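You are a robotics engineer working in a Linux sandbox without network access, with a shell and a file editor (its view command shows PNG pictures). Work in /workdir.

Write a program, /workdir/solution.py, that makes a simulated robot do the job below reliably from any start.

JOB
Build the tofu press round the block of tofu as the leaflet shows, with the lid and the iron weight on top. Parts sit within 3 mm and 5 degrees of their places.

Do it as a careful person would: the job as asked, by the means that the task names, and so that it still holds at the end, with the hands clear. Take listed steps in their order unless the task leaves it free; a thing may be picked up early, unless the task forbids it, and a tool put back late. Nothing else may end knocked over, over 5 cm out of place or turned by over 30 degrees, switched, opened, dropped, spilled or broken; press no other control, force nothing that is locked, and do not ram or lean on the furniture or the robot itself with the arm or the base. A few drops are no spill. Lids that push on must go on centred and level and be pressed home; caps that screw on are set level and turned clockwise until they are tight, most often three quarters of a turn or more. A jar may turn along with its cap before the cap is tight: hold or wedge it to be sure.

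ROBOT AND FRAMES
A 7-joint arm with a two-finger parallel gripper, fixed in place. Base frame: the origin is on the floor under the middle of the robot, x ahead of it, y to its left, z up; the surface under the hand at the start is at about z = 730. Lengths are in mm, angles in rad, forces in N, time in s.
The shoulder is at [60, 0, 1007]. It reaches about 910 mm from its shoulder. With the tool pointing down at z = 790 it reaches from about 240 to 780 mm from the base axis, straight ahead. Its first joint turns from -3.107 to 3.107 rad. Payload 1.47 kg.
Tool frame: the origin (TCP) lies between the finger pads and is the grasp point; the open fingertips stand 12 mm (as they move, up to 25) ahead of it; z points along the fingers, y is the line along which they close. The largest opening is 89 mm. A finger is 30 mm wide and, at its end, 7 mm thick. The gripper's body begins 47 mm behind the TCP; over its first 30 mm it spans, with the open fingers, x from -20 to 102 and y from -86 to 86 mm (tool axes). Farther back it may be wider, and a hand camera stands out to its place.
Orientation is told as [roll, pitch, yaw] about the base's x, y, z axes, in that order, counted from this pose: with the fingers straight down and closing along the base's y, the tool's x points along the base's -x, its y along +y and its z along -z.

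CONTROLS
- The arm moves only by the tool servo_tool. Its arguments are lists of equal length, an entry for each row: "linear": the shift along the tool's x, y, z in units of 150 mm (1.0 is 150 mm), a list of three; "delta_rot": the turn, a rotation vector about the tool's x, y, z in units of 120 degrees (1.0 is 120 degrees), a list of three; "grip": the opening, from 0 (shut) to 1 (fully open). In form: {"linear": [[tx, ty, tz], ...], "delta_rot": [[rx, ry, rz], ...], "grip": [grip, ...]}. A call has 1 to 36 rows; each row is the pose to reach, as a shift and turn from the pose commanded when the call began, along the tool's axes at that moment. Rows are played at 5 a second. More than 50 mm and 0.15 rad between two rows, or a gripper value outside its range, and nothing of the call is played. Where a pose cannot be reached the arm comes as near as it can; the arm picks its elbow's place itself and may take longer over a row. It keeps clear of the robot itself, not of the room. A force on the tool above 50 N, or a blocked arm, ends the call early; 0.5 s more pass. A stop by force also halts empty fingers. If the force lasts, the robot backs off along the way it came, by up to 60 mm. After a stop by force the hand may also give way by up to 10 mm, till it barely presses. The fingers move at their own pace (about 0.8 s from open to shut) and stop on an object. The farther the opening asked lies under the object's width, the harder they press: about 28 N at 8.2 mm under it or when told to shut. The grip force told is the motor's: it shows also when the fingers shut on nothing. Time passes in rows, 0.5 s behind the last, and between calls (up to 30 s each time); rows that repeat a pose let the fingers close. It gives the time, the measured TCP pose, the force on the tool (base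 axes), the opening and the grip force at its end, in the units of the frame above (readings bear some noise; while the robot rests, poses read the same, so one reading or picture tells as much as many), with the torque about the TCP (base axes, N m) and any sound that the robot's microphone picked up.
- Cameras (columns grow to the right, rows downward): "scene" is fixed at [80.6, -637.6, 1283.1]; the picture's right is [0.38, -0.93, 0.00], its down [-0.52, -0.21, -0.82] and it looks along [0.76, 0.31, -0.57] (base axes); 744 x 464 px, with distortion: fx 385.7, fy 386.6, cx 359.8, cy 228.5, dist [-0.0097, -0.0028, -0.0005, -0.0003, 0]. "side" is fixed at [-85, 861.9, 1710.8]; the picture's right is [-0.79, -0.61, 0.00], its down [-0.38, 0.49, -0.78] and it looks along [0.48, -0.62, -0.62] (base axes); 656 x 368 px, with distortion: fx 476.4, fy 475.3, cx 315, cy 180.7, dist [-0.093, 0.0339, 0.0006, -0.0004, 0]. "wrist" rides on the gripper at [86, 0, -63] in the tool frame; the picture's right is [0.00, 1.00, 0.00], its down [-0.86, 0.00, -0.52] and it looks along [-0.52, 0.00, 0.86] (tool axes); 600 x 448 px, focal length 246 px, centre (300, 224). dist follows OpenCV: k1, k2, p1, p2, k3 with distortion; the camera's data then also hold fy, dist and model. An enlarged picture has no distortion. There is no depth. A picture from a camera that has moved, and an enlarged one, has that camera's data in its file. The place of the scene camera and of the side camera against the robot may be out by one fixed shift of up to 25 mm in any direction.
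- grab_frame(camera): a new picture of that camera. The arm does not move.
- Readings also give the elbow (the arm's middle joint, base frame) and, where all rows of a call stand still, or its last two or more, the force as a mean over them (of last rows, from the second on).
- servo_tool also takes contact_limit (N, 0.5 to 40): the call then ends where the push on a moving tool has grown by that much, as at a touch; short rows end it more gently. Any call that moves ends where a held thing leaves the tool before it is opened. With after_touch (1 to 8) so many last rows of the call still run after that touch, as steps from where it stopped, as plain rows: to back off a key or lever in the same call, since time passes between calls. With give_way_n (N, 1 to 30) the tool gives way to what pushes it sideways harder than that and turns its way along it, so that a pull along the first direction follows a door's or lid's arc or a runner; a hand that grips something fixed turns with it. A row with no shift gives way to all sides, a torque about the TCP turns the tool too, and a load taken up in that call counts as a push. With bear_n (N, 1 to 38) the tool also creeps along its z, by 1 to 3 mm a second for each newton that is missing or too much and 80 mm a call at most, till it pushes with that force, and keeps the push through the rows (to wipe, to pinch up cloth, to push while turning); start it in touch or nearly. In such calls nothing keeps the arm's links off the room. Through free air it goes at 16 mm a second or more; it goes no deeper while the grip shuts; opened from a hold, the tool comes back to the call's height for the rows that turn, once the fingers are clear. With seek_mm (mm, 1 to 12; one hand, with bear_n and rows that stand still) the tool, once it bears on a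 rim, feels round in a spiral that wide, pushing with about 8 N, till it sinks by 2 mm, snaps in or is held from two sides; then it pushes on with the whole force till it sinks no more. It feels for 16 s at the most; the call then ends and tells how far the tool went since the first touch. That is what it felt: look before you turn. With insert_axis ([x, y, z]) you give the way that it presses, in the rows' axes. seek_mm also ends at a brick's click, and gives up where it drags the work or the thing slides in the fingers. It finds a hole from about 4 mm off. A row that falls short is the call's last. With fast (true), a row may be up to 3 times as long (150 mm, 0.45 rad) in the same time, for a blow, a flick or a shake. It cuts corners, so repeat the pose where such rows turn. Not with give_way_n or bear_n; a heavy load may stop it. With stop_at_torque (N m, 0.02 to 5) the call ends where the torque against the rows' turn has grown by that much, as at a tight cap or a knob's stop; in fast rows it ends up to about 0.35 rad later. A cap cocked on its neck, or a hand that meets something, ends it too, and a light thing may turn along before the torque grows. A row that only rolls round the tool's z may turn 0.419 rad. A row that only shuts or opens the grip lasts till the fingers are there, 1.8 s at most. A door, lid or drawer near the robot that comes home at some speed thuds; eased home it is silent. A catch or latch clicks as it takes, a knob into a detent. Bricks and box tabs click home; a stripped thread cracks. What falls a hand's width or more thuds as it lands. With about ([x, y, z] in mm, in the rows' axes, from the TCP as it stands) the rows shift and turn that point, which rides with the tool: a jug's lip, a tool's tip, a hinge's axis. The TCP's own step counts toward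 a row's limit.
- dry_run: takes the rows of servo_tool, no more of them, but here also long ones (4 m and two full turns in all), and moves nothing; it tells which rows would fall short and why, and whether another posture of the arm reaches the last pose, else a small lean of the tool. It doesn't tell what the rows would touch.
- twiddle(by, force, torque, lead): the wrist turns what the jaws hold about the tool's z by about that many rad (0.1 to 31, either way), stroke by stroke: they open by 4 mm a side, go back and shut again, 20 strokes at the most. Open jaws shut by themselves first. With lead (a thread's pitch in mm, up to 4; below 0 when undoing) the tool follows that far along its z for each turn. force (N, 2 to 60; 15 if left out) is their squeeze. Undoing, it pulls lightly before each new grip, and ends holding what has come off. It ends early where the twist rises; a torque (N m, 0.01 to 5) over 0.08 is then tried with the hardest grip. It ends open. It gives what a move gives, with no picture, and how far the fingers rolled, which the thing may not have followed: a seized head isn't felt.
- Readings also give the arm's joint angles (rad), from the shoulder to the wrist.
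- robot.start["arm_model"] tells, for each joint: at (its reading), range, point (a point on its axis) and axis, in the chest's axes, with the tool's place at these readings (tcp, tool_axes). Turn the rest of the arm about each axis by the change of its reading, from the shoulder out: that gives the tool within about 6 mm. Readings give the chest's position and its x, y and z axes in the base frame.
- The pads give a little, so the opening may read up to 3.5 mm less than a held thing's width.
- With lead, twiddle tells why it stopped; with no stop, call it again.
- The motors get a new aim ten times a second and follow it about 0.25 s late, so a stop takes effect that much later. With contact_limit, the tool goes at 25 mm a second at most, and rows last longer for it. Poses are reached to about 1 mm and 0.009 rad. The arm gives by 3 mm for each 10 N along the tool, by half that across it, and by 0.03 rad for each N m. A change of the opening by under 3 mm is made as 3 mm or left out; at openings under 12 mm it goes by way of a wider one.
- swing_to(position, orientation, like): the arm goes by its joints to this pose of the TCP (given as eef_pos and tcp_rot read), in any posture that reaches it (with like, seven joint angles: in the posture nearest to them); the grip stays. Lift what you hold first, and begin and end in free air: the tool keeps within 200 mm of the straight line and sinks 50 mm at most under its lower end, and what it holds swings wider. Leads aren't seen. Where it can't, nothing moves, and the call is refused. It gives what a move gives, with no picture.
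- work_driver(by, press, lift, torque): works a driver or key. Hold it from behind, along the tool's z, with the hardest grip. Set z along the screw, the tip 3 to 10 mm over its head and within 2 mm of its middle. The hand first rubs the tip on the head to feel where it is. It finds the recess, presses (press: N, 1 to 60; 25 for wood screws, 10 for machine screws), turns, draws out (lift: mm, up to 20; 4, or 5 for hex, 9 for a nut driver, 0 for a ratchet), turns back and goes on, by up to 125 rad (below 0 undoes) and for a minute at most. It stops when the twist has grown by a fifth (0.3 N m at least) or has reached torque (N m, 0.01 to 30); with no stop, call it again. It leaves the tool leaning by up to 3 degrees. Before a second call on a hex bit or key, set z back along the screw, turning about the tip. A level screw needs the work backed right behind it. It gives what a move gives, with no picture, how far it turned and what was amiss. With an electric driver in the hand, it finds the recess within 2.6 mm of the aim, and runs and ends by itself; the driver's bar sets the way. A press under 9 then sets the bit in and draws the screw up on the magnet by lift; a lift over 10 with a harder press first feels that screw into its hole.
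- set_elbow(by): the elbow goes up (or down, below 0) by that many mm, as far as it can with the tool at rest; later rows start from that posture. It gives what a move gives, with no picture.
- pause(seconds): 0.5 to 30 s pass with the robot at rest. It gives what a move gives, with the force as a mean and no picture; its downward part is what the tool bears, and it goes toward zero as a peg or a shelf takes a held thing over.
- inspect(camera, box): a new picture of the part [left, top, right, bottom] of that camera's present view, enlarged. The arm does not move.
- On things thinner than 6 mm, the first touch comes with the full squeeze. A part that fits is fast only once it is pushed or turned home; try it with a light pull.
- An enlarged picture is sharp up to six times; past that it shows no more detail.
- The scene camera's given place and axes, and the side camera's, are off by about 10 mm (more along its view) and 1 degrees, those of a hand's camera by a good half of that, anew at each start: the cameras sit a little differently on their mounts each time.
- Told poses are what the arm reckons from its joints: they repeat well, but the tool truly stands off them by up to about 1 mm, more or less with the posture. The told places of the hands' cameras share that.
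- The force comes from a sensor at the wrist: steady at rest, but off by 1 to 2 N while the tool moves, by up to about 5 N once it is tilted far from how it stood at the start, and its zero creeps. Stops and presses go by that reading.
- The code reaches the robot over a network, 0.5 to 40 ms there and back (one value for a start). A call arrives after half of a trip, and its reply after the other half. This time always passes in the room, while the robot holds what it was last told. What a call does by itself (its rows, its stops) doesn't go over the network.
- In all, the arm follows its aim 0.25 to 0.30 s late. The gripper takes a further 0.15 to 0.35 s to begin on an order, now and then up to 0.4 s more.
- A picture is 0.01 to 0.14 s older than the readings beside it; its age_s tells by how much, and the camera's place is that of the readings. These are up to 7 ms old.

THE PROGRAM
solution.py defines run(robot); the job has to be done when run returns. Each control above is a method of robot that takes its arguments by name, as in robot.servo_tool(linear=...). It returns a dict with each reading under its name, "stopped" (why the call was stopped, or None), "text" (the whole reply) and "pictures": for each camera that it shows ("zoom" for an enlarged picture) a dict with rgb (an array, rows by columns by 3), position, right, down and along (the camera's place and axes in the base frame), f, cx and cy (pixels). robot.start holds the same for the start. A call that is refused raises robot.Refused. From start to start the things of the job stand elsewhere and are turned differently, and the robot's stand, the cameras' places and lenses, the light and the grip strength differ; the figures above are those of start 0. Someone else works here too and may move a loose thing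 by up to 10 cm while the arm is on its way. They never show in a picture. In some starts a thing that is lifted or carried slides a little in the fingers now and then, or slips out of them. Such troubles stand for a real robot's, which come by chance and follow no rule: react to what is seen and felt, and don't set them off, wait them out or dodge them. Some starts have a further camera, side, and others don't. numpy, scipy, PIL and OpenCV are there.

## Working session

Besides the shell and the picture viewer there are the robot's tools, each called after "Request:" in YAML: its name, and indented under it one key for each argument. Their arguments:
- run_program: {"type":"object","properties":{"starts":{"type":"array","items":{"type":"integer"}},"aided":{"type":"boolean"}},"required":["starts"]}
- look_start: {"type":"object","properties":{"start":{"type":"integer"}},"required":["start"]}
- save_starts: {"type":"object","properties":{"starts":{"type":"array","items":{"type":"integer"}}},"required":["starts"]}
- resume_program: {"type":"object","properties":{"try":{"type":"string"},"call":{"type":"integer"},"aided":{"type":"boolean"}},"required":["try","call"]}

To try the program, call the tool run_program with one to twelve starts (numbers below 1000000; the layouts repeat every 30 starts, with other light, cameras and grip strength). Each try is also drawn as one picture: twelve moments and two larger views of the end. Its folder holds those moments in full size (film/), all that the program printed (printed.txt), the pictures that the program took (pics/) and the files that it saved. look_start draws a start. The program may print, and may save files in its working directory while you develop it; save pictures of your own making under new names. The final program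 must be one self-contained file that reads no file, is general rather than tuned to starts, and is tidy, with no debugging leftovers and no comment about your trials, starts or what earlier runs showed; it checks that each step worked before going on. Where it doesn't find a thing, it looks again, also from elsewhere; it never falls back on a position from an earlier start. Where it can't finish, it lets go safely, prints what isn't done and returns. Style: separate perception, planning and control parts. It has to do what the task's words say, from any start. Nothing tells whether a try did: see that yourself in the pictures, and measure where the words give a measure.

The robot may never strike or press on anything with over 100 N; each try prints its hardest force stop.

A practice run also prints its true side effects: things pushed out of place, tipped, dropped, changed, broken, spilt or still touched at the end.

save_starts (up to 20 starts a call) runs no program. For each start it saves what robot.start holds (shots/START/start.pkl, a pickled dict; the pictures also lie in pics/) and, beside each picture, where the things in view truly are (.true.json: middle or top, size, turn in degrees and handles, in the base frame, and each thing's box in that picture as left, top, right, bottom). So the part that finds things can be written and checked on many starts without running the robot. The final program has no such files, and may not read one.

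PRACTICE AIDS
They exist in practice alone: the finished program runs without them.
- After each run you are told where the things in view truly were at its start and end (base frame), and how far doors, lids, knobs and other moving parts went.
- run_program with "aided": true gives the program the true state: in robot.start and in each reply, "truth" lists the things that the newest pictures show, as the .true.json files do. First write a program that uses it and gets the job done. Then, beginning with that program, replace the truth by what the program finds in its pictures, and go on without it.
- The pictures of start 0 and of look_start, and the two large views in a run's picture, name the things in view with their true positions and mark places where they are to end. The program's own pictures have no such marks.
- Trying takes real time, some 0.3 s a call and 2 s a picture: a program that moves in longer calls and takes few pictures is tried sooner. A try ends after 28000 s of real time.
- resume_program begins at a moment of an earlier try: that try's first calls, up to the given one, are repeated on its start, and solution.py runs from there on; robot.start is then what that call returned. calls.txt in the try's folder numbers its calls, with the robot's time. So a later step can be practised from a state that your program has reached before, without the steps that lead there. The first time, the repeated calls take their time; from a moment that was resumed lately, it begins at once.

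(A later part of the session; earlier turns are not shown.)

```bash
cd /workdir && cat parts/45_scene.py parts/70_arm.py
```

```text
# =============================================================================
# Perception: what is where
# =============================================================================

ON_TABLE = (12, 12, 1.0, FIXED, FIXED, 0.15)
STANDING = (12, 12, 2.5, 0.003, 0.003, 0.15)
LOOSE = (12, 12, 10, 0.15, 0.15, 0.15)
ANY_HEIGHT = (12, 12, 12, FIXED, FIXED, 0.15)
UNCALIBRATED = (12, 12, 12, 0.03, 0.03, 0.15)
BUILT_IN = (3, 3, 1.2, 0.003, 0.003, 0.03)
SEATED = (3, 3, 2, 0.02, 0.03, 0.05)
ON_SLAB = (4, 4, 0.7, 0.005, 0.005, 0.05)
UNMOVED = (0.3, 0.2, 1, 0.002, 0.005, 0.005)
UNDER_WALLS = (2, 2, 1, 0.002, 0.002, 0.01)
WIDE_REACHES = (10, 6, 3, 1.5, 1.5)
NEAR_REACHES = (5, 3, 1.5, 1.5)
SLIDES = [(sink, swing) for swing in (0, -7, 7) for sink in (0, 4, 9, 14)]

# The ways a part may lie, the usual one first: (roll in degrees, height over the table).
BOARD_RESTS = ((0, 8), (0, 0), (90, 0), (90, 20), (110, 0), (70, 0), (0, 24))
RESTS = {
    TOFU: ((0, 4), (0, 26), (90, 4)),
    LONG: BOARD_RESTS,
    SHORT: BOARD_RESTS,
    LID: ((0, 0), (0, 16), (0, 74), (0, 96), (110, 0)),
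    RING: ((0, 0), (0, 12), (0, 26), (0, 90), (90, 0)),
}


class Part:
    """A part of the press: where it is, and the places on the slab that it may take."""

    def __init__(self, shape, places):
        self.shape, self.places = shape, places
        self.name = shape.name
        self.pose = None
        self.place = None
        self.failed_grips = []
        self.misfits = self.shoves = 0

    def corners(self):
        return self.shape.corners(self.pose)


def face_points(shape, pose):
    """Points spread over the part's upper face."""
    up = np.argmax(np.abs(pose[2, :3]))
    spread = [np.linspace(-0.33, 0.33, 4) if k != up else [0.5 * np.sign(pose[2, up])] for k in range(3)]
    return carry(pose, np.array(list(itertools.product(*spread))) * shape.size - Z * shape.size[2] / 2)


def middle_of(shape, pose):
    return carry(pose, -Z * shape.size[2] / 2)


def flipped(shape, pose):
    """The same outline, upside down."""
    return pose @ about(-Z * shape.size[2] / 2, turn(X, np.pi))


def levelled(pose, z=None):
    return level(pose[0, 3], pose[1, 3], pose[2, 3] if z is None else z, yaw_of(pose))


def facing(pose, like):
    """The pose of a symmetric thing, or that pose turned end for end, whichever is nearer to another."""
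    return pose @ turn(Z, np.pi * (pose[:3, 0] @ like[:3, 0] < 0))


def is_home(shape, pose, goal, slack=1.0):
    """Whether a part is in its place, with some margin left for what the pictures cannot tell."""
    miss = (middle_of(shape, pose) - middle_of(shape, goal)) / slack
    angle = (tilt_of(pose) if shape is RING else gap(facing(pose, goal), goal)[1]) / slack
    return np.hypot(*miss[:2]) < (1.8 if shape is RING else 2.2) and -4.5 < miss[2] < 2.3 and angle < deg(1.6 if shape in BOARDS else 3.5)


def area_round(pose, reach):
    return [(centre - reach, centre + reach) for centre in pose[:2, 3]]


class Scene:
    def __init__(self):
        self.mount = NOMINAL_MOUNT
        self.table = TABLE_Z
        self.slab = self.rack = self.leaflet = self.grey = None
        self.spots = []
        wall, lid = LONG.size[2] - GROOVE_DEPTH, TOFU_HEIGHT + LID_THICKNESS
        self.tofu = Part(TOFU, [shift(z=TOFU_HEIGHT)])
        grooves = [shift(0, s * GROOVE_Y, wall) for s in (-1, 1)]
        slots = [level(s * SLOT_X, 0, wall, deg(90)) for s in (-1, 1)]
        self.boards = [Part(LONG, grooves), Part(LONG, grooves), Part(SHORT, slots), Part(SHORT, slots)]
        self.lid = Part(LID, [shift(z=lid)])
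        self.ring = Part(RING, [shift(z=lid + RING_HEIGHT)])
        self.parts = [self.tofu, *self.boards, self.lid, self.ring]
        self.racked = [(board, place) for board, (_, place) in zip(self.boards, RACK_PLACES)]
        self.press_lost = False

    def placed(self):
        return [part for part in self.parts if part.place is not None]

    def loose(self):
        return [part for part in self.parts if part.place is None]

    def missing(self):
        return ["slab"] * self.press_lost + [part.name for part in self.parts if part.pose is None]

    def free_places(self, part):
        taken = [other.place for other in self.placed()]
        return [place for place in part.places if not any(place is t for t in taken)]

    def set_slab(self, pose):
        """The parts that are built in move with the slab."""
        for part in self.placed():
            part.pose = pose @ inverse(self.slab) @ part.pose
        self.slab = pose

    def boxes(self, without=(), grow=0.0):
        """Everything known that stands on the table."""
        things = [(SLAB, self.slab), (RACK, self.rack)] + [(p.shape, p.pose) for p in self.parts if p not in without]
        boxes = [b for shape, pose in things if pose is not None and shape not in without
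                 for b in shape.boxes(pose, grow)]
        if self.leaflet is not None:
            sheet = self.leaflet @ rigid(np.c_[X, np.cross(LEAFLET_UP, X), LEAFLET_UP])
            boxes.append((sheet @ shift(0, 20, 150), np.array([210, 22, 150]) + grow))
        return boxes

    def press(self):
        """The slab with the parts that are built in, as one shape."""
        members = [(part.shape, inverse(self.slab) @ part.pose) for part in self.placed()]
        return joined("press", SLAB.size, [(SLAB, np.eye(4)), *members])

    # ---- following things from picture to picture

    def track(self, part, views, guess=None, reaches=WIDE_REACHES):
        """Fits a part near where it was last seen. A rigid part is taken as upright if that fits as well."""
        guess = part.pose if guess is None else guess
        blockers = self.boxes([part], 1.5)
        fit = fit_shape(part.shape, guess, views, self.mount, LOOSE, blockers, reaches)
        if part.shape is not TOFU and min(tilt_of(guess), tilt_of(fit.pose)) < deg(4):
            start = levelled(guess if tilt_of(guess) < deg(4) else fit.pose)
            upright = fit_shape(part.shape, start, views, self.mount, STANDING, blockers, reaches)
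            if upright.score > fit.score - 0.04:
                return upright
        return fit

    def track_held(self, part, view, grip):
        """Fits a part between the pads, where it can only slide and swing.

        Tofu is as narrow as the grip. The lid's edges are easily taken for those
        of the walls behind it, so it counts as unmoved unless a slide fits far better.
        """
        shape = make_tofu(view.opening) if part.shape is TOFU else part.shape
        pose = view.tool @ inverse(grip.squared(inverse(part.pose) @ view.tool))
        across = view.tool[:3, 1]
        up = max(pose[:3, :3].T, key=lambda axis: abs(axis[2]) - abs(axis @ across))
        up = up * np.sign(up[2])
        pads = rigid(np.c_[np.cross(across, up), across, up], carry(view.tool, Z * (fingertip(view.opening) - 10)))
        held = inverse(pads) @ pose
        model = joined(shape.name, shape.size, [(shape, held)])
        freedom = (5, 1.2, 4, grip.play, 0.08, 0.1 if shape is LID else grip.play + 0.008)
        blockers, best = self.boxes([part], 1.0), None
        for sink, swing in SLIDES:
            guess = pads @ turn(Y, deg(swing)) @ shift(z=-sink)
            fit = fit_shape(model, guess, [view], self.mount, freedom, blockers, (6, 3, 1.5, 1.5))
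            if fit.seen > 15 and (best is None or fit.score > best.score + 0.02):
                best = fit
            if best and best.score > 0.72 and gap(pads, best.pose)[0] < 2.5:
                break
        if best and shape is LID:
            unmoved = fit_shape(model, pads, [view], self.mount, UNMOVED, blockers, (1.5, 1.5))
            best = unmoved if unmoved.score > best.score - 0.15 else best
        if best:
            best.pose = best.pose @ held
        return best

    def track_press(self, views):
        """Fits the slab with what is built on it. Returns whether it is about where it was."""
        anchor = levelled(self.slab, self.table + SLAB_HEIGHT)
        fit = fit_shape(self.press(), self.slab, views, self.mount, BUILT_IN,
                        self.boxes([SLAB, *self.placed()], 2.0), NEAR_REACHES, anchor=anchor)
        found = fit.score >= (0.5 if len(views) == 1 else 0.45)
        if found:
            self.set_slab(fit.pose)
        return found

    def track_slab(self, views):
        """Fits the slab by itself, in views that show it on both sides of the walls, since these may lean."""
        fit = fit_shape(SLAB, levelled(self.slab), views, self.mount, UNDER_WALLS, self.boxes([SLAB], 1.0), (3, 2, 1.5))
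        found = fit.score > 0.65 and fit.seen > 22
        if found:
            self.slab = fit.pose
        return found

    # ---- calibrating

    def sight_slab(self, view, area):
        """Where the slab seems to be in one view. Before the camera is calibrated, it may seem higher or lower."""
        best = None
        for guess in TableMap([view], self.mount, area).candidates(SLAB, shift(z=self.table + SLAB_HEIGHT), np.pi, 2):
            for share in (0, 0.05, -0.05):
                start = shift(*share * (view.tool @ self.mount - guess)[:3, 3]) @ guess
                start = fit_shape(SLAB, start, [view], self.mount, ANY_HEIGHT, (), (12, 8, 4)).pose
                fit = fit_shape(SLAB, start, [view], self.mount, UNCALIBRATED, (), (4, 2, 1.5))
                if fit.seen > 100 and fit.score > (best.score if best else 0.36):
                    best = fit
        return best

    def spot_slab(self, views):
        fits = [fit for fit in (self.sight_slab(view, WORK_AREA) for view in views) if fit]
        if fits:
            self.slab = levelled(max(fits, key=lambda fit: fit.score * min(fit.seen, 250)).pose, TABLE_Z + SLAB_HEIGHT)
        return bool(fits)

    def calibrate(self, close_views, wide_views):
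        """Finds how the hand camera sits on its mount, and the table's height, from the views of the slab that agree."""
        sightings = [(view, self.sight_slab(view, area_round(self.slab, 160))) for view in close_views]
        sightings = [(view, facing(fit.pose, self.slab)) for view, fit in sightings if fit and fit.score > 0.5]
        for subset in itertools.chain(*(itertools.combinations(sightings, count) for count in (5, 4, 3))):
            mount, slab, error = hand_eye(*zip(*subset), self.slab)
            if error < 0.6:
                break
        else:
            return False
        fit = fit_shape(SLAB, slab, close_views + wide_views, mount, (20, 20, 0.2, FIXED, FIXED, 0.1), (),
                        (3, 2, 1.5, 1.5), (3, 3, 3, 0.006, 0.006, 0.006))
        if fit.score < 0.35:
            return False
        self.slab, self.mount, self.table = fit.pose, fit.mount, fit.pose[2, 3] - SLAB_HEIGHT
        middle = carry(self.slab, [(x, y, 0) for x in range(-45, 46, 15) for y in (-18, -8, 8, 18)])
        self.grey = median_at(middle, close_views, self.mount, map(log_colours, close_views))
        return True

    # ---- searching

    def search(self, table_map, shape, rest, sweep, freedom=ON_TABLE, without=(), count=3):
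        """Fits of the likeliest places of a shape, the best first."""
        blockers = self.boxes([shape, *without], 1.5)
        fits = [fit_shape(shape, guess, table_map.views, self.mount, freedom, blockers, (8, 4, 2, 1.5))
                for guess in table_map.candidates(shape, raised(rest, self.table), sweep, count)]
        return sorted((fit for fit in fits if fit.seen > 15), key=lambda fit: -fit.score)

    def find_press(self, table_map):
        """Finds the slab again, with what is built on it."""
        fits = self.search(table_map, self.press(), shift(z=SLAB_HEIGHT), 2 * np.pi, without=[SLAB, *self.placed()])
        if not fits or fits[0].score < 0.45:
            return False
        self.set_slab(facing(fits[0].pose, self.slab))
        return True

    def find_leaflet(self, table_map):
        fits = self.search(table_map, LEAFLET, np.eye(4), 2 * np.pi)
        if fits and fits[0].score > 0.35:
            self.leaflet = fits[0].pose

    def find_rack(self, table_map):
        """Finds the rack, with the boards that last stood in it."""
        members = [(RACK, np.eye(4))] + [(board.shape, place) for board, place in self.racked]
        fits = self.search(table_map, joined(RACK.name, RACK.size, members), shift(z=RACK.size[2]), 2 * np.pi,
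                           without=[RACK, *self.boards])
        if fits and fits[0].score > 0.42:
            self.rack = fits[0].pose
            for board, place in self.racked:
                if board.pose is None:
                    board.pose = self.rack @ place

    def merit(self, part, fit, views):
        """The score of a fit; less if the colour is wrong, and none under the table or inside another thing."""
        shape, others = part.shape, self.boxes([part])
        points = np.vstack([face_points(shape, fit.pose), middle_of(shape, fit.pose)])
        tint = median_at(points[:-1], views, self.mount, [tints(view, self.grey) for view in views], others)
        sunk = depth_inside(points, others) > 2.5 or shape.corners(fit.pose)[:, 2].min() < self.table - 6
        if sunk or tint is None or fit.seen < 15:
            return 0.0
        return fit.score - 0.28 * (not looks_right(shape, tint))

    def fits_of(self, part, table_map):
        """Fits of the ways that a part may lie, a list for each, and last of any way that a wooden one may have fallen."""
        shape = part.shape
        for roll, height in RESTS[shape]:
            sweep = 2 * np.pi if roll else np.pi * (shape is not RING)
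            freedom = LOOSE if roll or height > 8 or shape is TOFU else STANDING
            yield self.search(table_map, shape, shape.lying(turn(X, deg(roll)), height), sweep, freedom, [part], 6)
        if shape not in (TOFU, RING):
            wood = WoodMap(table_map, self.grey, self.boxes([part, RACK, SLAB], 2.5))
            yield [self.track(part, table_map.views, guess) for guess in wood.candidates(shape)]

    def find_part(self, part, table_map, margin):
        """Takes the fit of most merit; a good upright one ends the search."""
        shape, views = part.shape, table_map.views
        least = 0.42 if shape in (LID, RING) else 0.52
        best, best_merit = None, 0.0
        for fits in self.fits_of(part, table_map):
            for fit in fits:
                merit = self.merit(part, fit, views)
                if merit > best_merit + 0.02:
                    best, best_merit = fit, merit
            if best_merit > least + 0.1 and tilt_of(best.pose) < deg(10):
                break
        if best_merit > least + margin:
            guesses = [best.pose, flipped(shape, best.pose)][:1 + (shape in BOARDS)]
            part.pose = max((self.track(part, views, guess, NEAR_REACHES) for guess in guesses), key=lambda f: f.score).pose
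            part.failed_grips = []

    def find_missing(self, table_map, margin=0.0):
        """Searches for everything whose place is not known. With a margin, only clear fits of the parts count."""
        if self.press_lost:
            self.press_lost = not self.find_press(table_map)
        if self.leaflet is None:
            self.find_leaflet(table_map)
        if self.rack is None:
            self.find_rack(table_map)
        for part in self.loose():
            if part.pose is None:
                self.find_part(part, table_map, margin)

    def forget_moved(self, views, centre, held=None):
        """Follows what has been pushed a little near a place, and forgets where the things that have gone were."""
        def near(pose):
            return pose is not None and np.hypot(*(pose - centre)[:2, 3]) < 260

        if near(self.slab):
            self.press_lost = not (self.track_press(views) or self.track_slab(views))
        loose = [part for part in self.loose() if part is not held and part.pose is not None]
        if near(self.rack):
            places = [(part, inverse(self.rack) @ part.pose) for part in loose if part.shape in BOARDS]
            self.racked = [(b, place) for b, place in places if tilt_of(place) < 0.1 and np.abs(place[:3, 3]).max() < 85]
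            fit = fit_shape(RACK, self.rack, views, self.mount, ON_TABLE, self.boxes([RACK], 1.5), WIDE_REACHES)
            self.rack = fit.pose if fit.score > 0.4 else None
        for part in loose:
            if near(part.pose):
                fit = self.track(part, views)
                if fit.seen > 15:
                    part.pose = fit.pose if self.merit(part, fit, views) > 0.5 else None

    def forget_knocked(self, views):
        """No longer counts as built in the walls that have been knocked out of their places."""
        for board in self.boards:
            if board.place is not None:
                fit = self.fit_seated(board, views)
                if fit.seen > 60 and (fit.score < 0.4 or not is_home(board.shape, fit.pose, self.slab @ board.place, 2.2)):
                    board.place = board.pose = None

    def tofu_shows(self):
        """Whether the tofu is on the slab, and nothing but the walls near it."""
        covers = [part for part in (*self.loose(), self.lid)
                  if np.all(np.abs(carry(inverse(self.slab), middle_of(part.shape, part.pose))[:2]) < (110, 75))]
        return self.tofu.place is not None and not covers

    # ---- judging

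    def adopt(self, part):
        """Counts a loose part as built in if it sits in one of its free places; with less margin after misfits."""
        for place in self.free_places(part):
            if is_home(part.shape, part.pose, self.slab @ place, np.clip(0.85 + 0.15 * part.misfits, 1.0, 1.3)):
                part.place, part.pose = place, facing(self.slab @ place, part.pose)
                return True
        return False

    def fit_seated(self, part, views):
        return fit_shape(part.shape, part.pose, views, self.mount, SEATED, self.boxes([part], 1.0), NEAR_REACHES)

    def track_seated(self, part, views):
        """Fits a part that should be in the press. Returns whether the views show it."""
        fit = self.fit_seated(part, views)
        if fit.score >= 0.45:
            part.pose = fit.pose
        return fit.score >= 0.45

    def tofu_miss(self, views):
        """How far the tofu on the slab lies from its place, or None if the views do not show it."""
        tofu, home = self.tofu, self.slab @ self.tofu.place
        best = None
        for guess in (tofu.pose, *(home @ shift(x) for x in (0, -10, 10, -20, 20, -30, 30))):
            fit = fit_shape(TOFU, guess, views, self.mount, ON_SLAB, self.boxes([tofu], 1.0), (6, 3, 1.5, 1.5))
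            if fit.score > (best.score if best else 0.55):
                best = fit
            if fit.score > 0.8:
                break
        if best is None:
            return None
        tofu.pose = levelled(best.pose, home[2, 3])
        return (tofu.pose - home)[:3, 3]

    def confirm(self, part, views):
        return self.track_seated(part, views) and self.adopt(part)

# =============================================================================
# Control: the arm, the gripper and the hand camera
# =============================================================================

MAX_ROWS = 36
FELL_SHORT = "not carried out in full"


class Trouble(Exception):
    """A step did not work out."""


class Stuck(Exception):
    """The job cannot be finished."""


def short_steps(poses):
    """The poses after the first, with more put in where a row would be too long."""
    for a, b in zip(poses, poses[1:]):
        count = int(max(np.divide(gap(a, b), (48, 0.145)))) + 1
        yield from (a @ twist(untwist(inverse(a) @ b) * (i + 1) / count) for i in range(count))


class Arm:
    def __init__(self, robot):
        self.robot = robot
        self.kinematics = Kinematics(robot.start)
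        self.reading = robot.start
        self.opening = FULL_OPENING
        self.offsets = []
        self.pictured, self.still = None, True
        self.first_view = self.note(View(robot.start["pictures"]["wrist"], self.width))
        self.aim = self.pose

    @property
    def width(self):
        return self.reading["width"]

    @property
    def force(self):
        return np.array(self.reading["ft_force"])

    @property
    def twisted(self):
        """Whether the upper arm has rolled so far that the joints may come to their ends."""
        return abs(self.reading["joint angles"][2]) > 1.3

    @property
    def pose(self):
        """The tool's pose, on the scale of the hand camera's told places, which are the finer ones."""
        if self.pictured is not None:
            return self.pictured
        offset, pose = np.mean(self.offsets[-12:], axis=0), self.told_pose()
        return rigid(rotation(offset[3:]) @ pose[:3, :3], pose[:3, 3] + offset[:3])

    def told_pose(self):
        turned = Rotation.from_euler("xyz", self.reading["tcp_rot"]).as_matrix()
        return rigid(turned @ TOOL_DOWN, self.reading["eef_pos"])

    def note(self, view):
        if self.pictured is None:
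            told = self.told_pose()
            self.offsets.append(np.r_[(view.tool - told)[:3, 3], rotvec(view.tool[:3, :3] @ told[:3, :3].T)])
        self.pictured = view.tool
        return view

    def take(self, reading, aim):
        """Keeps track of the commanded pose, from which the rows of the next call count."""
        self.reading, self.pictured, self.still = reading, None, False
        distance, angle = gap(aim, self.pose)
        if reading["stopped"] or distance > 3.5 or angle > 0.02:
            self.aim = self.pose
        elif gap(aim, self.aim)[0] > 10:
            self.aim = aim @ twist(0.25 * untwist(inverse(aim) @ self.pose))
        else:
            self.aim = aim
        return reading["stopped"]

    def settle(self):
        """Lets the arm come to rest; the force is then a mean."""
        if not self.still:
            self.reading, self.still = self.robot.pause(seconds=0.7), True

    def picture(self, box=None):
        self.settle()
        if box is None:
            picture = self.robot.grab_frame(camera="wrist")["pictures"]["wrist"]
        else:
            picture = self.robot.inspect(camera="wrist", box=[int(b) for b in box])["pictures"]["zoom"]
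        return self.note(View(picture, self.width))

    def close_up(self, points, mount, margin=12.0):
        """An enlarged picture of these points, and of a margin (mm) round them."""
        self.settle()
        lens = self.first_view
        pixels, depth = lens.project(mount, carry(lens.tool @ inverse(self.pose), points))
        rim = (margin * lens.f / np.maximum(depth, 30))[:, None]
        low = np.clip((pixels - rim).min(0), 0, lens.size - 80)
        high = np.clip((pixels + rim).max(0), low + 75, lens.size)
        return self.picture(np.r_[low, high])

    def play(self, poses, **options):
        """Plays one call of rows. Returns why it was stopped, or None."""
        steps = np.array([untwist(inverse(self.aim) @ pose) for pose in poses])
        try:
            reading = self.robot.servo_tool(
                linear=(steps[:, :3] / 150).tolist(), delta_rot=(steps[:, 3:] / deg(120)).tolist(),
                grip=[float(np.clip(self.opening / FULL_OPENING, 0, 1))] * len(poses), **options)
        except self.robot.Refused as refusal:
            raise Trouble(f"a move was refused ({refusal})") from refusal
        return self.take(reading, poses[-1])

    def follow(self, poses, **options):
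        """Plays a path in as few calls as the limits of a call allow. Returns why it did not get there, or None."""
        poses = list(short_steps([self.aim, *poses]))
        while poses:
            count = 1
            while count < min(len(poses), MAX_ROWS) and gap(self.aim, poses[count])[1] < 2.8:
                count += 1
            stopped = self.play(poses[:count], **options)
            if stopped:
                return stopped
            if np.any(np.greater(gap(self.pose, poses[count - 1]), (25, 0.15))):
                return FELL_SHORT
            poses = poses[count:]
        return None

    def lower(self, top, depth, limit, step=0.8):
        """Goes to a pose close by, then slowly straight down until a touch."""
        count = int(np.clip(depth / step, 3, MAX_ROWS - 1))
        return self.play([raised(top, -depth * i / count) for i in range(count + 1)], contact_limit=limit)

    def rub(self, shifts, force):
        """Moves sideways while bearing down with a force."""
        rows = [shift(*offset) @ self.aim for offset in shifts]
        stopped = self.play(rows, bear_n=force, insert_axis=(-self.aim[2, :3]).tolist())
        self.aim = self.pose
        return stopped

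    def wiggle(self, radius, force):
        """Bears down lightly and circles, so that a part that has caught on a rim finds its way in."""
        radii = np.interp(np.arange(24), (0, 8, 17, 22), (0.3, radius, radius, 0))
        return self.rub([rotation(Z * i * np.pi / 4) @ X * r for i, r in enumerate(radii)], force)

    def swing(self, target):
        """Goes by the joints into the plain posture. Returns whether it got there."""
        angles = Rotation.from_matrix(target[:3, :3] @ TOOL_DOWN).as_euler("xyz")
        try:
            reading = self.robot.swing_to(position=target[:3, 3].tolist(), orientation=angles.tolist(),
                                          like=self.kinematics.posture(target))
        except self.robot.Refused:
            return False
        return not self.take(reading, target)

    def grip(self, opening):
        self.opening = opening
        return self.play([self.aim] * 2)

    def let_go(self, opening):
        """Takes the push off before opening, so that the fingers do not spring forward."""
        self.play([raised(self.pose, 0.5)] * 2)
        return self.grip(opening)
```

```bash
cd /workdir && cat parts/10_geometry.py parts/20_models.py parts/40_find.py
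```

```text
"""Builds the tofu press as its leaflet shows.

Order: tofu on the slab's mark, long boards into the grooves, short boards
across them, lid on the tofu, ring weight over the lid's peg.

Sections: geometry, part models, perception, planning, control, the job.
Lengths are in mm and angles in rad. A pose is a 4 x 4 matrix.
"""
import contextlib
import functools
import itertools

import cv2
import numpy as np
from scipy import ndimage, optimize
from scipy.spatial.transform import Rotation

# =============================================================================
# Geometry
# =============================================================================

X, Y, Z = np.eye(3)
TOOL_DOWN = np.diag([-1.0, 1.0, -1.0])
TABLE_Z = 730.0
deg, inverse = np.radians, np.linalg.inv


def rotation(vector):
    return cv2.Rodrigues(np.asarray(vector, float))[0]


def rotvec(matrix):
    return Rotation.from_matrix(matrix[:3, :3]).as_rotvec()


def rigid(matrix=np.eye(3), place=(0, 0, 0)):
    pose = np.eye(4)
    pose[:3, :3] = matrix
    pose[:3, 3] = place
    return pose


def shift(x=0.0, y=0.0, z=0.0):
    return rigid(place=(x, y, z))


def turn(axis, angle):
    return rigid(rotation(axis * angle))


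def raised(pose, height):
    return shift(z=height) @ pose


def backed(tool, distance):
    return tool @ shift(z=-distance)


def about(point, motion):
    """The motion, made about a point instead of the origin."""
    return shift(*point) @ motion @ shift(*-np.asarray(point, float))


def level(x, y, z, yaw):
    return rigid(rotation(Z * yaw), (x, y, z))


def twist(step):
    return rigid(rotation(step[3:]), step[:3])


def untwist(pose):
    return np.r_[pose[:3, 3], rotvec(pose)]


def carry(pose, points):
    return np.asarray(points, float) @ pose[:3, :3].T + pose[:3, 3]


def unit(vectors):
    vectors = np.asarray(vectors, float)
    return vectors / np.maximum(np.linalg.norm(vectors, axis=-1, keepdims=True), 1e-9)


def dots(a, b):
    return np.sum(a * b, axis=-1)


def wrap(angle):
    return (angle + np.pi) % (2 * np.pi) - np.pi


def yaw_of(pose):
    return np.arctan2(pose[1, 0], pose[0, 0])


def tilt_of(pose):
    return np.arccos(np.clip(pose[2, 2], -1, 1))


def gap(a, b):
    """Distance and angle between two poses."""
    step = untwist(inverse(a) @ b)
    return np.linalg.norm(step[:3]), np.linalg.norm(step[3:])


def box_distances(points, pose, half):
    """How far each point lies outside a box; below zero inside it."""
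    beyond = np.abs((points - pose[:3, 3]) @ pose[:3, :3]) - half
    return np.linalg.norm(np.maximum(beyond, 0), axis=-1) + np.minimum(beyond.max(-1), 0)


def depth_inside(points, boxes):
    return -min(box_distances(points, *box).min() for box in boxes)


# =============================================================================
# Part models: the edges that a camera can see, and the solids that hide them
# =============================================================================

FULL_OPENING = 88.8
THICKNESS = 9.0
GROOVE_Y, GROOVE_DEPTH = 36.5, 8.0
SLOT_X, SLOT_WIDTH, SLOT_DEPTH = 62.5, 9.8, 35.0
SLAB_HEIGHT, TOFU_HEIGHT, LID_THICKNESS, RING_HEIGHT = 26.0, 48.0, 12.0, 30.0
PEG_RADIUS, PEG_HEIGHT, RING_RADIUS = 9.0, 58.0, 28.0
RACK_FLOOR = 8.0
NONE = np.zeros(3)
LEAFLET_UP = np.array([0, np.sin(deg(28)), np.cos(deg(28))])


class Shape:
    """A rigid part. Its origin is the middle of its top face, x is its long way.

    Each edge sample has a place, a tangent, the normals of the two faces that
    meet there, the direction of its brighter side, a rounding radius, a weight
    for when it is an outline and for when both faces show, and a tone: whether
    the part is brighter (1) or darker (-1) than what lies behind it.
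    """

    def __init__(self, name, length, width, height, tone=0):
        self.name = name
        self.size = np.array([length, width, height], float)
        self.thin_way = np.eye(3)[np.argmin(self.size)]
        self.tone = tone
        self.samples = np.zeros((0, 19))
        self.solids = []

    def add(self, points, tangents, first, second, radius, bright, outline, crease):
        count = len(points)
        columns = [np.broadcast_to(c, (count, 3)) for c in (points, tangents, first, second, bright)]
        columns += [np.full((count, 1), c) for c in (radius, outline, crease, self.tone)]
        self.samples = np.vstack([self.samples, np.hstack(columns)])

    def line(self, a, b, first, second, radius=0.0, bright=NONE, outline=1.0, crease=0.0, spacing=4.0):
        a, b = np.array(a, float), np.array(b, float)
        count = max(2, round(np.linalg.norm(b - a) / spacing))
        points = a + np.outer((np.arange(count) + 0.5) / count, b - a)
        self.add(points, unit(b - a), first, second, radius, bright, outline, crease)

    def mark(self, a, b, bright, weight=1.0, spacing=4.0):
        self.line(a, b, Z, Z, bright=bright, crease=weight, spacing=spacing)

    def rim(self, radius, z, face, outward=1, bright=0, outline=1.0, crease=0.0, spacing=3.0):
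        angles = np.linspace(0, 2 * np.pi, round(2 * np.pi * radius / spacing), endpoint=False)
        radial = np.c_[np.cos(angles), np.sin(angles), 0 * angles]
        self.add(radial * radius + Z * z, np.cross(Z, radial), face, radial * outward,
                 0.0, radial * bright, outline, crease)

    def barrel(self, radius, low, high, weight=1.0):
        for sx, sy in itertools.product((-1, 1), repeat=2):
            self.line(Z * low, Z * high, X * sx, Y * sy, radius, outline=weight)

    def solid(self, low, high):
        low, high = np.array(low, float), np.array(high, float)
        self.solids.append((shift(*(low + high) / 2), (high - low) / 2))

    def block(self, radius, crease=0.0, foot=1.0):
        """The twelve edges and the solid of the part's bounding box."""
        half, middle = self.size / 2, -Z * self.size[2] / 2
        axes = np.eye(3)
        for i, j, k in ((0, 1, 2), (1, 0, 2), (2, 0, 1)):
            for sj, sk in itertools.product((-1, 1), repeat=2):
                centre = middle + axes[j] * sj * (half[j] - radius) + axes[k] * sk * (half[k] - radius)
                run = axes[i] * (half[i] - radius - 1)
                at_foot = k == 2 and sk < 0
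                self.line(centre - run, centre + run, axes[j] * sj, axes[k] * sk, radius,
                          outline=foot if at_foot else 1.0, crease=crease)
        self.solid(middle - half, middle + half)
        return self

    def boxes(self, pose, grow=0.0):
        return [(pose @ place, half + grow) for place, half in self.solids]

    def corners(self, pose):
        signs = np.array(list(itertools.product((-1, 1), repeat=3)))
        return np.vstack([carry(place, signs * half) for place, half in self.boxes(pose)])

    def lying(self, attitude, height=0.0):
        """The pose of the part, turned like `attitude`, with its middle over the origin and its lowest corner at a height."""
        pose = rigid(attitude[:3, :3]) @ shift(z=self.size[2] / 2)
        return raised(pose, height - self.corners(pose)[:, 2].min())


def make_slab():
    slab = Shape("slab", 210, 140, SLAB_HEIGHT).block(radius=2.0, foot=0.3)
    slab.samples[:, 16] *= 0.3
    for s in (-1, 1):
        for inner in (-1, 1):
            slab.mark((-50, s * 26 + 0.9 * inner, 0), (50, s * 26 + 0.9 * inner, 0), -Y * inner)
            slab.mark((s * 53 + 0.9 * inner, -23, 0), (s * 53 + 0.9 * inner, 23, 0), -X * inner, spacing=2.5)
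            wall = s * GROOVE_Y + inner * 4.8
            slab.mark((-83, wall, -1.2), (83, wall, -1.2), Y * inner, 0.5)
        for y in (-GROOVE_Y, GROOVE_Y):
            slab.mark((s * 85.3, y - 3.5, -1.2), (s * 85.3, y + 3.5, -1.2), X * s, 0.5, spacing=2.0)
    return slab


def make_board(name, length, height, slot_x, slots_up):
    board = Shape(name, length, THICKNESS, height, tone=1)
    board.slot_x, board.slots_up = slot_x, slots_up
    end, face, bevel = length / 2, THICKNESS / 2, 2.0
    near, far = slot_x - SLOT_WIDTH / 2, slot_x + SLOT_WIDTH / 2
    out, mouth, back = (Z, 0.0, -height) if slots_up else (-Z, -height, 0.0)
    floor, throat = mouth - SLOT_DEPTH * out[2], mouth - bevel * out[2]

    def across(x, z, first, second, crease):
        board.line((x, 1 - face, z), (x, face - 1, z), first, second, crease=crease, spacing=1.0)

    for s in (-1, 1):
        y = s * face
        for a, b in ((-end, -far - bevel), (bevel - near, near - bevel), (far + bevel, end)):
            board.line((a + 1, y, mouth), (b - 1, y, mouth), out, Y * s, crease=0.6 * slots_up)
        for e in (-1, 1):
            board.line((e * (near + 1), y, floor), (e * (far - 1), y, floor), out, Y * s, crease=0.3)
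        board.line((1 - end, y, back), (end - 1, y, back), -out, Y * s, crease=0.6 * (not slots_up))
        across(s * end, 0, Z, X * s, 0.6)
        across(s * end, -height, -Z, X * s, 0.0)
        for e in (-1, 1):
            board.line((e * end, y, -1), (e * end, y, 1 - height), X * e, Y * s, crease=0.3)
        for x, side in ((s * near, s), (s * far, -s)):
            slope = unit(X * side + out)
            across(x - side * bevel, mouth, out, slope, 0.4)
            across(x, throat, slope, X * side, 0.6)
            for e in (-1, 1):
                board.line((x, e * face, throat), (x, e * face, floor + 2 * out[2]), X * side, Y * e, crease=0.3)
    for a, b in ((-end, -far), (-near, near), (far, end)):
        board.solid((a, -face, min(throat, back)), (b, face, max(throat, back)))
        board.solid((a + bevel * (a > -end), -face, -height), (b - bevel * (b < end), face, 0))
    board.solid((-end, -face, min(floor, back)), (end, face, max(floor, back)))
    return board


def make_tofu(width=56.0):
    return Shape("tofu", 110, width, TOFU_HEIGHT, tone=1).block(radius=3.0, foot=0.7)


def make_lid():
    lid = Shape("lid", 113, 61, LID_THICKNESS, tone=1).block(radius=1.5, crease=0.0, foot=0.5)
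    lid.tone = 0
    lid.barrel(PEG_RADIUS, 3, PEG_HEIGHT - 4, 0.5)
    lid.rim(PEG_RADIUS, PEG_HEIGHT - 2.5, Z, outline=0.5, crease=0.3, spacing=2.0)
    lid.rim(PEG_RADIUS - 2.5, PEG_HEIGHT, Z, outline=0.5, crease=0.3, spacing=2.0)
    lid.solid((-PEG_RADIUS + 1, -PEG_RADIUS + 1, 0), (PEG_RADIUS - 1, PEG_RADIUS - 1, PEG_HEIGHT - 2.5))
    return lid


def make_ring():
    ring = Shape("ring weight", 2 * RING_RADIUS, 2 * RING_RADIUS, RING_HEIGHT, tone=-1)
    ring.rim(RING_RADIUS, -1.0, Z, crease=0.3)
    ring.rim(RING_RADIUS, 1.0 - RING_HEIGHT, -Z, outline=0.4)
    ring.barrel(RING_RADIUS, 2 - RING_HEIGHT, -2, 0.6)
    ring.rim(12.0, 0.0, Z, outward=-1, bright=1, outline=0.3, crease=0.3)
    ring.solid((-20, -20, -RING_HEIGHT), (20, 20, 0))
    return ring


def make_leaflet():
    """A sheet that leans back; its origin is the middle of its lower edge."""
    leaflet = Shape("leaflet", 420, 193, 0, tone=1)
    leaflet.line((-208, 0, 2), (208, 0, 2), Z, Z, bright=Y, crease=1.0, spacing=8.0)
    for s in (-1, 1):
        foot = np.array([s * 210, 0, 2])
        leaflet.line(foot, foot + 200 * LEAFLET_UP, Z, Z, bright=-X * s, crease=1.0, spacing=8.0)
    return leaflet


def joined(name, size, members):
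    """One shape out of several (shape, pose) pairs."""
    whole = Shape(name, *size)
    for shape, pose in members:
        samples = shape.samples.copy()
        samples[:, :15] = (samples[:, :15].reshape(-1, 5, 3) @ pose[:3, :3].T).reshape(-1, 15)
        samples[:, :3] += pose[:3, 3]
        whole.samples = np.vstack([whole.samples, samples])
        whole.solids += shape.boxes(pose)
    return whole


SLAB = make_slab()
TOFU = make_tofu()
LONG = make_board("long board", 170, 78, SLOT_X, slots_up=True)
SHORT = make_board("short board", 122, 70, GROOVE_Y, slots_up=False)
LID = make_lid()
RING = make_ring()
RACK = Shape("rack", 180, 200, 20, tone=1).block(radius=0.5, foot=0.5)
RACK_PLACES = [(board, shift(0, y, RACK_FLOOR + board.size[2] - RACK.size[2]))
               for board, y in ((LONG, 78), (LONG, 26), (SHORT, -26), (SHORT, -78))]
LEAFLET = make_leaflet()
BOARDS = (LONG, SHORT)


def fingertip(opening):
    """How far the fingertips stand ahead of the TCP: they swing on 55 mm links."""
    return np.sqrt(55.0 ** 2 - (35.5 - (FULL_OPENING - opening) / 2) ** 2) - 30.0


def finger_boxes(tool, opening, grow=0.0):
    """The fingers as boxes, which grow everywhere but at the pads."""
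    tip, boxes = fingertip(opening), []
    for s in (-1, 1):
        for near, far, inner, outer in ((0, 14, 0, 7), (14, 42, 0, 14), (42, 90, 4, 34)):
            centre = (0, s * (opening + inner + outer + grow) / 2, tip - (near + far) / 2)
            half = (15 + grow, (outer - inner + grow) / 2, (far - near) / 2 + grow)
            boxes.append((tool @ shift(*centre), np.array(half)))
    return boxes


# =============================================================================
# Perception: searching the table for a part
# =============================================================================

WORK_AREA = ((220.0, 1000.0), (-620.0, 660.0))
RIGHT_LIMIT = -330.0


class TableMap:
    """Edge directions of several views, laid onto level planes over the table."""

    CELL, LAYER = 2.5, 8.0
    DIRECTIONS = 24

    def __init__(self, views, mount, area=WORK_AREA):
        self.views, self.mount = views, mount
        self.xs, self.ys = (np.arange(low, high, self.CELL) for low, high in area)
        self.planes = {}

    def grid(self, z):
        return np.stack(np.meshgrid(self.xs, self.ys, [z], indexing="ij"), -1)[:, :, 0]

    def plane(self, z):
        """For each direction, how clearly the views show an edge that is brighter that way."""
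        if z not in self.planes:
            grid = self.grid(z)
            total = np.zeros((self.DIRECTIONS,) + grid.shape[:2], np.float32)
            count = np.full(grid.shape[:2], 0.5, np.float32)
            for view in self.views:
                self.add_view(view, grid, total, count)
            self.planes[z] = (255 * total / count).astype(np.uint8)
        return self.planes[z]

    def add_view(self, view, grid, total, count):
        pixels, depth = view.project(self.mount, grid)
        eye = (view.tool @ self.mount)[:3, 3]
        steep = unit(eye - grid)[..., 2]
        valid = view.inside(pixels, 3) & (depth > 40) & (steep > 0.45)
        coarse = grid[::4, ::4]
        covered = hidden(coarse.reshape(-1, 3), eye, view.covers(3.0))
        valid &= ~np.kron(covered.reshape(coarse.shape[:2]), np.ones((4, 4), bool))[:len(self.xs), :len(self.ys)]
        if not valid.any():
            return
        sigma = 0.8 if np.median(depth[valid]) / view.f > 0.4 * self.CELL else 2.0
        image = np.log(view.colours(pixels, sigma) + 15)
        dx, dy = (cv2.Sobel(image, cv2.CV_32F, j, 1 - j, scale=0.25) for j in (0, 1))
        power = np.sum(dx ** 2 + dy ** 2, axis=2)
        weight = (valid * steep ** 2).astype(np.float32)
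        strength = power / (power + 0.15 ** 2)
        angle = np.arctan2(dy @ np.float32([1, 0.3, 0]), dx @ np.float32([1, 0.3, 0]))
        bins = np.round(angle * self.DIRECTIONS / (2 * np.pi)).astype(int) % self.DIRECTIONS
        layers = np.zeros_like(total)
        np.put_along_axis(layers, bins[None], (strength * valid)[None], 0)
        layers = np.maximum(layers, 0.8 * np.maximum(np.roll(layers, 1, 0), np.roll(layers, -1, 0)))
        for layer, sums in zip(layers, total):
            sums += cv2.GaussianBlur(cv2.dilate(layer, np.ones((2, 2))), (0, 0), 0.8) * weight
        count += weight

    def bare_spots(self, table, grey, count=6):
        """The roomiest places within easy reach, where the green table top shows no edges, as (room, point)."""
        grid = self.grid(table)[::4, ::4]
        votes = np.hstack([values_at(grid.reshape(-1, 3), view, self.mount, table_mask(view, grey)) for view in self.views])
        green = np.nansum(votes, axis=1) > 0.5 * np.isfinite(votes).sum(1)
        green = ndimage.median_filter(green.reshape(grid.shape[:2]), 3)
        edges = ndimage.maximum_filter(self.plane(table).max(0), 4)[::4, ::4] > 70
        room = ndimage.distance_transform_edt(np.pad(green & ~edges, 1))[1:-1, 1:-1]
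        room *= 4 * self.CELL * (np.abs(np.hypot(grid[..., 0], grid[..., 1]) - 510) < 110) * (grid[..., 1] > RIGHT_LIMIT)
        spots = []
        for _ in range(count):
            best = np.unravel_index(np.argmax(room), room.shape)
            spots.append((room[best], grid[best]))
            room = room * (np.linalg.norm(grid - grid[best], axis=2) > 110)
        return spots

    def candidates(self, shape, rest, sweep, count):
        """The best few poses of a shape that lies like `rest`, turned by up to `sweep`.

        The edges of its upper faces are matched, each on the plane nearest to it.
        """
        point = carry(rest, shape.samples[:, :3])
        tangent, first, second, bright = (shape.samples[:, i:i + 3] @ rest[:3, :3].T for i in range(3, 15, 3))
        radius, tone = shape.samples[:, 15], shape.samples[:, 18]
        outward = unit(np.cross(Z, tangent))
        outward *= np.sign(dots(outward, first + second))[:, None]
        point = point + (outward + Z) * radius[:, None] * 0.8
        polar = bright.any(1) | (tone != 0)
        bright = np.where(bright.any(1)[:, None], bright, -outward * np.where(tone < 0, -1, 1)[:, None])
        z = TABLE_Z + 2 + np.round((point[:, 2] - TABLE_Z - 2) / self.LAYER) * self.LAYER
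        usable = (np.maximum(first[:, 2], second[:, 2]) > 0.5) & (np.abs(tangent[:, 2]) < 0.6)
        usable &= np.hypot(bright[:, 0], bright[:, 1]) > 0.5
        usable[usable] = ~hidden(point[usable], rest[:3, 3] + 1000 * Z, shape.boxes(rest, -1.3))
        cells = np.round(np.c_[point[:, :2] / 8, bright[:, :2]])[usable]
        chosen = np.flatnonzero(usable)[np.unique(cells, axis=0, return_index=True)[1]]

        extent = np.hypot(point[chosen, 0], point[chosen, 1]).max()
        pad = int(extent / self.CELL) + 2
        planes = {h: np.pad(self.plane(h), ((0, 0), (pad, pad), (pad, pad))) for h in set(z[chosen])}
        best = np.zeros((len(self.xs), len(self.ys)), np.uint32)
        best_yaw = np.zeros(best.shape)
        for yaw in np.linspace(0, sweep, max(1, int(sweep * extent / 5)), endpoint=False):
            spin = rotation(Z * yaw)
            steps = np.round(point[chosen] @ spin.T / self.CELL).astype(int) + pad
            facing = (np.arctan2(bright[chosen, 1], bright[chosen, 0]) + yaw) * self.DIRECTIONS / (2 * np.pi)
            score = np.zeros_like(best)
            for (i, j, _), k, n in zip(steps, np.round(facing).astype(int), chosen):
                for flip in (0,) if polar[n] else (0, self.DIRECTIONS // 2):
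                    score += planes[z[n]][(k + flip) % self.DIRECTIONS, i:i + len(self.xs), j:j + len(self.ys)]
            best_yaw[score > best] = yaw
            best = np.maximum(best, score)
        peaks = np.argwhere((best == ndimage.maximum_filter(best, 13)) & (best > 0))
        peaks = sorted(map(tuple, peaks), key=lambda p: best[p], reverse=True)[:count]
        return [level(self.xs[i], self.ys[j], 0, best_yaw[i, j]) @ rest for i, j in peaks]


class WoodMap:
    """Where several views show bare wood that no known thing accounts for.

    It proposes poses for a wooden plate that may have fallen in any way.
    """

    TRIES, KEPT, ROUNDS = 3000, 100, 14

    def __init__(self, table_map, grey, known):
        self.table_map, self.views, self.mount = table_map, table_map.views, table_map.mount
        self.votes = [self.pixel_votes(view, grey, known) for view in self.views]
        self.random = np.random.default_rng(0)

    def pixel_votes(self, view, grey, known):
        """1 for new wood, -1 for no wood, and 0 where the view cannot tell."""
        votes = np.where(looks_like_wood(*tints(view, grey).reshape(-1, 3).T), 1.0, -1.0)
        pixels = np.stack(np.meshgrid(*(np.arange(0, n, COARSE) for n in view.size)), -1)
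        camera = view.tool @ self.mount
        rays = np.c_[(pixels.reshape(-1, 2) - view.centre) / view.f, np.ones(len(votes))] @ camera[:3, :3].T
        eye = camera[:3, 3]
        ground = eye + rays * ((TABLE_Z - eye[2]) / np.minimum(rays[:, 2], -0.01))[:, None]
        off_table = np.any([np.abs(ground[:, k] - np.mean(span)) > np.ptp(span) / 2 for k, span in enumerate(WORK_AREA)], 0)
        wood = np.flatnonzero(votes > 0)
        votes[wood[off_table[wood] | hidden(ground[wood], eye, known)]] = 0
        votes[hidden(ground, eye, view.covers(3.0))] = 0
        return np.pad(votes.reshape(pixels.shape[:2]), 1)

    def point_votes(self, points):
        """For each view, its votes on these points, and the solid angle of a unit area there as a vector."""
        for view, votes in zip(self.views, self.votes):
            cells = np.clip(view.project(self.mount, points)[0] / COARSE + 1.5, 0, np.array(votes.shape[::-1]) - 1)
            column, row = np.moveaxis(cells.astype(int), -1, 0)
            sight = (view.tool @ self.mount)[:3, 3] - points
            yield (np.where(points[..., 2] > TABLE_Z - 4, votes[row, column], -1),
                   sight / np.linalg.norm(sight, axis=-1, keepdims=True) ** 3)

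    def seeds(self, count):
        """The middles of the largest clouds of points that look like new wood from all sides."""
        grid = np.stack([self.table_map.grid(TABLE_Z + height)[::2, ::2] for height in range(5, 150, 10)])
        cloud = np.maximum(sum(votes for votes, _ in self.point_votes(grid)) - 1, 0)
        cloud = ndimage.gaussian_filter(cloud, (1.5, 4, 4), mode="constant")
        peaks = np.argwhere((cloud == ndimage.maximum_filter(cloud, (30, 13, 13))) & (cloud > 0.1 * cloud.max() + 0.01))
        return [grid[peak] for peak in sorted(map(tuple, peaks), key=lambda peak: -cloud[peak])[:count]]

    def coverage(self, size, turns, middles):
        """For each pose of a plate, how much new wood its outline covers, less what it covers that is none."""
        points, normals = [], []
        for axis, side in itertools.product(range(3), (-1, 1)):
            counts = np.where(np.arange(3) == axis, 1, np.ceil(size / 16)).astype(int)
            cells = np.array(list(np.ndindex(*counts)))
            face = ((cells + self.random.random(cells.shape)) / counts - 0.5) * size
            face[:, axis] = side * size[axis] / 2
            points.append(face)
            normals.append(np.tile(np.eye(3)[axis] * side * size.prod() / size[axis] / len(face), (len(face), 1)))
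        points, normals = (np.vstack(rows) @ turns.transpose(0, 2, 1) for rows in (points, normals))
        return sum((votes * np.maximum((normals * sight).sum(-1), 0)).sum(1)
                   for votes, sight in self.point_votes(points + middles[:, None]))

    def candidates(self, shape, count=3):
        """Poses found by random search round each seed, in ever smaller steps."""
        for seed in self.seeds(count):
            turns = Rotation.random(self.TRIES, self.random).as_matrix()
            middles = seed + self.random.normal(0, 12, (self.TRIES, 3))
            for scale in 0.8 ** np.arange(self.ROUNDS):
                order = np.argsort(-self.coverage(shape.size, turns, middles))[:self.KEPT]
                best = rigid(turns[order[0]], middles[order[0]])
                parents = np.resize(order, self.TRIES // 2)
                steps = self.random.normal(0, scale, (len(parents), 6)) * (np.arange(len(parents)) >= self.KEPT)[:, None]
                turns = Rotation.from_rotvec(0.25 * steps[:, :3]).as_matrix() @ turns[parents]
                middles = middles[parents] + 12 * steps[:, 3:]
            for flip in (0, np.pi):
                yield best @ turn(X, flip) @ shift(z=shape.size[2] / 2)
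```

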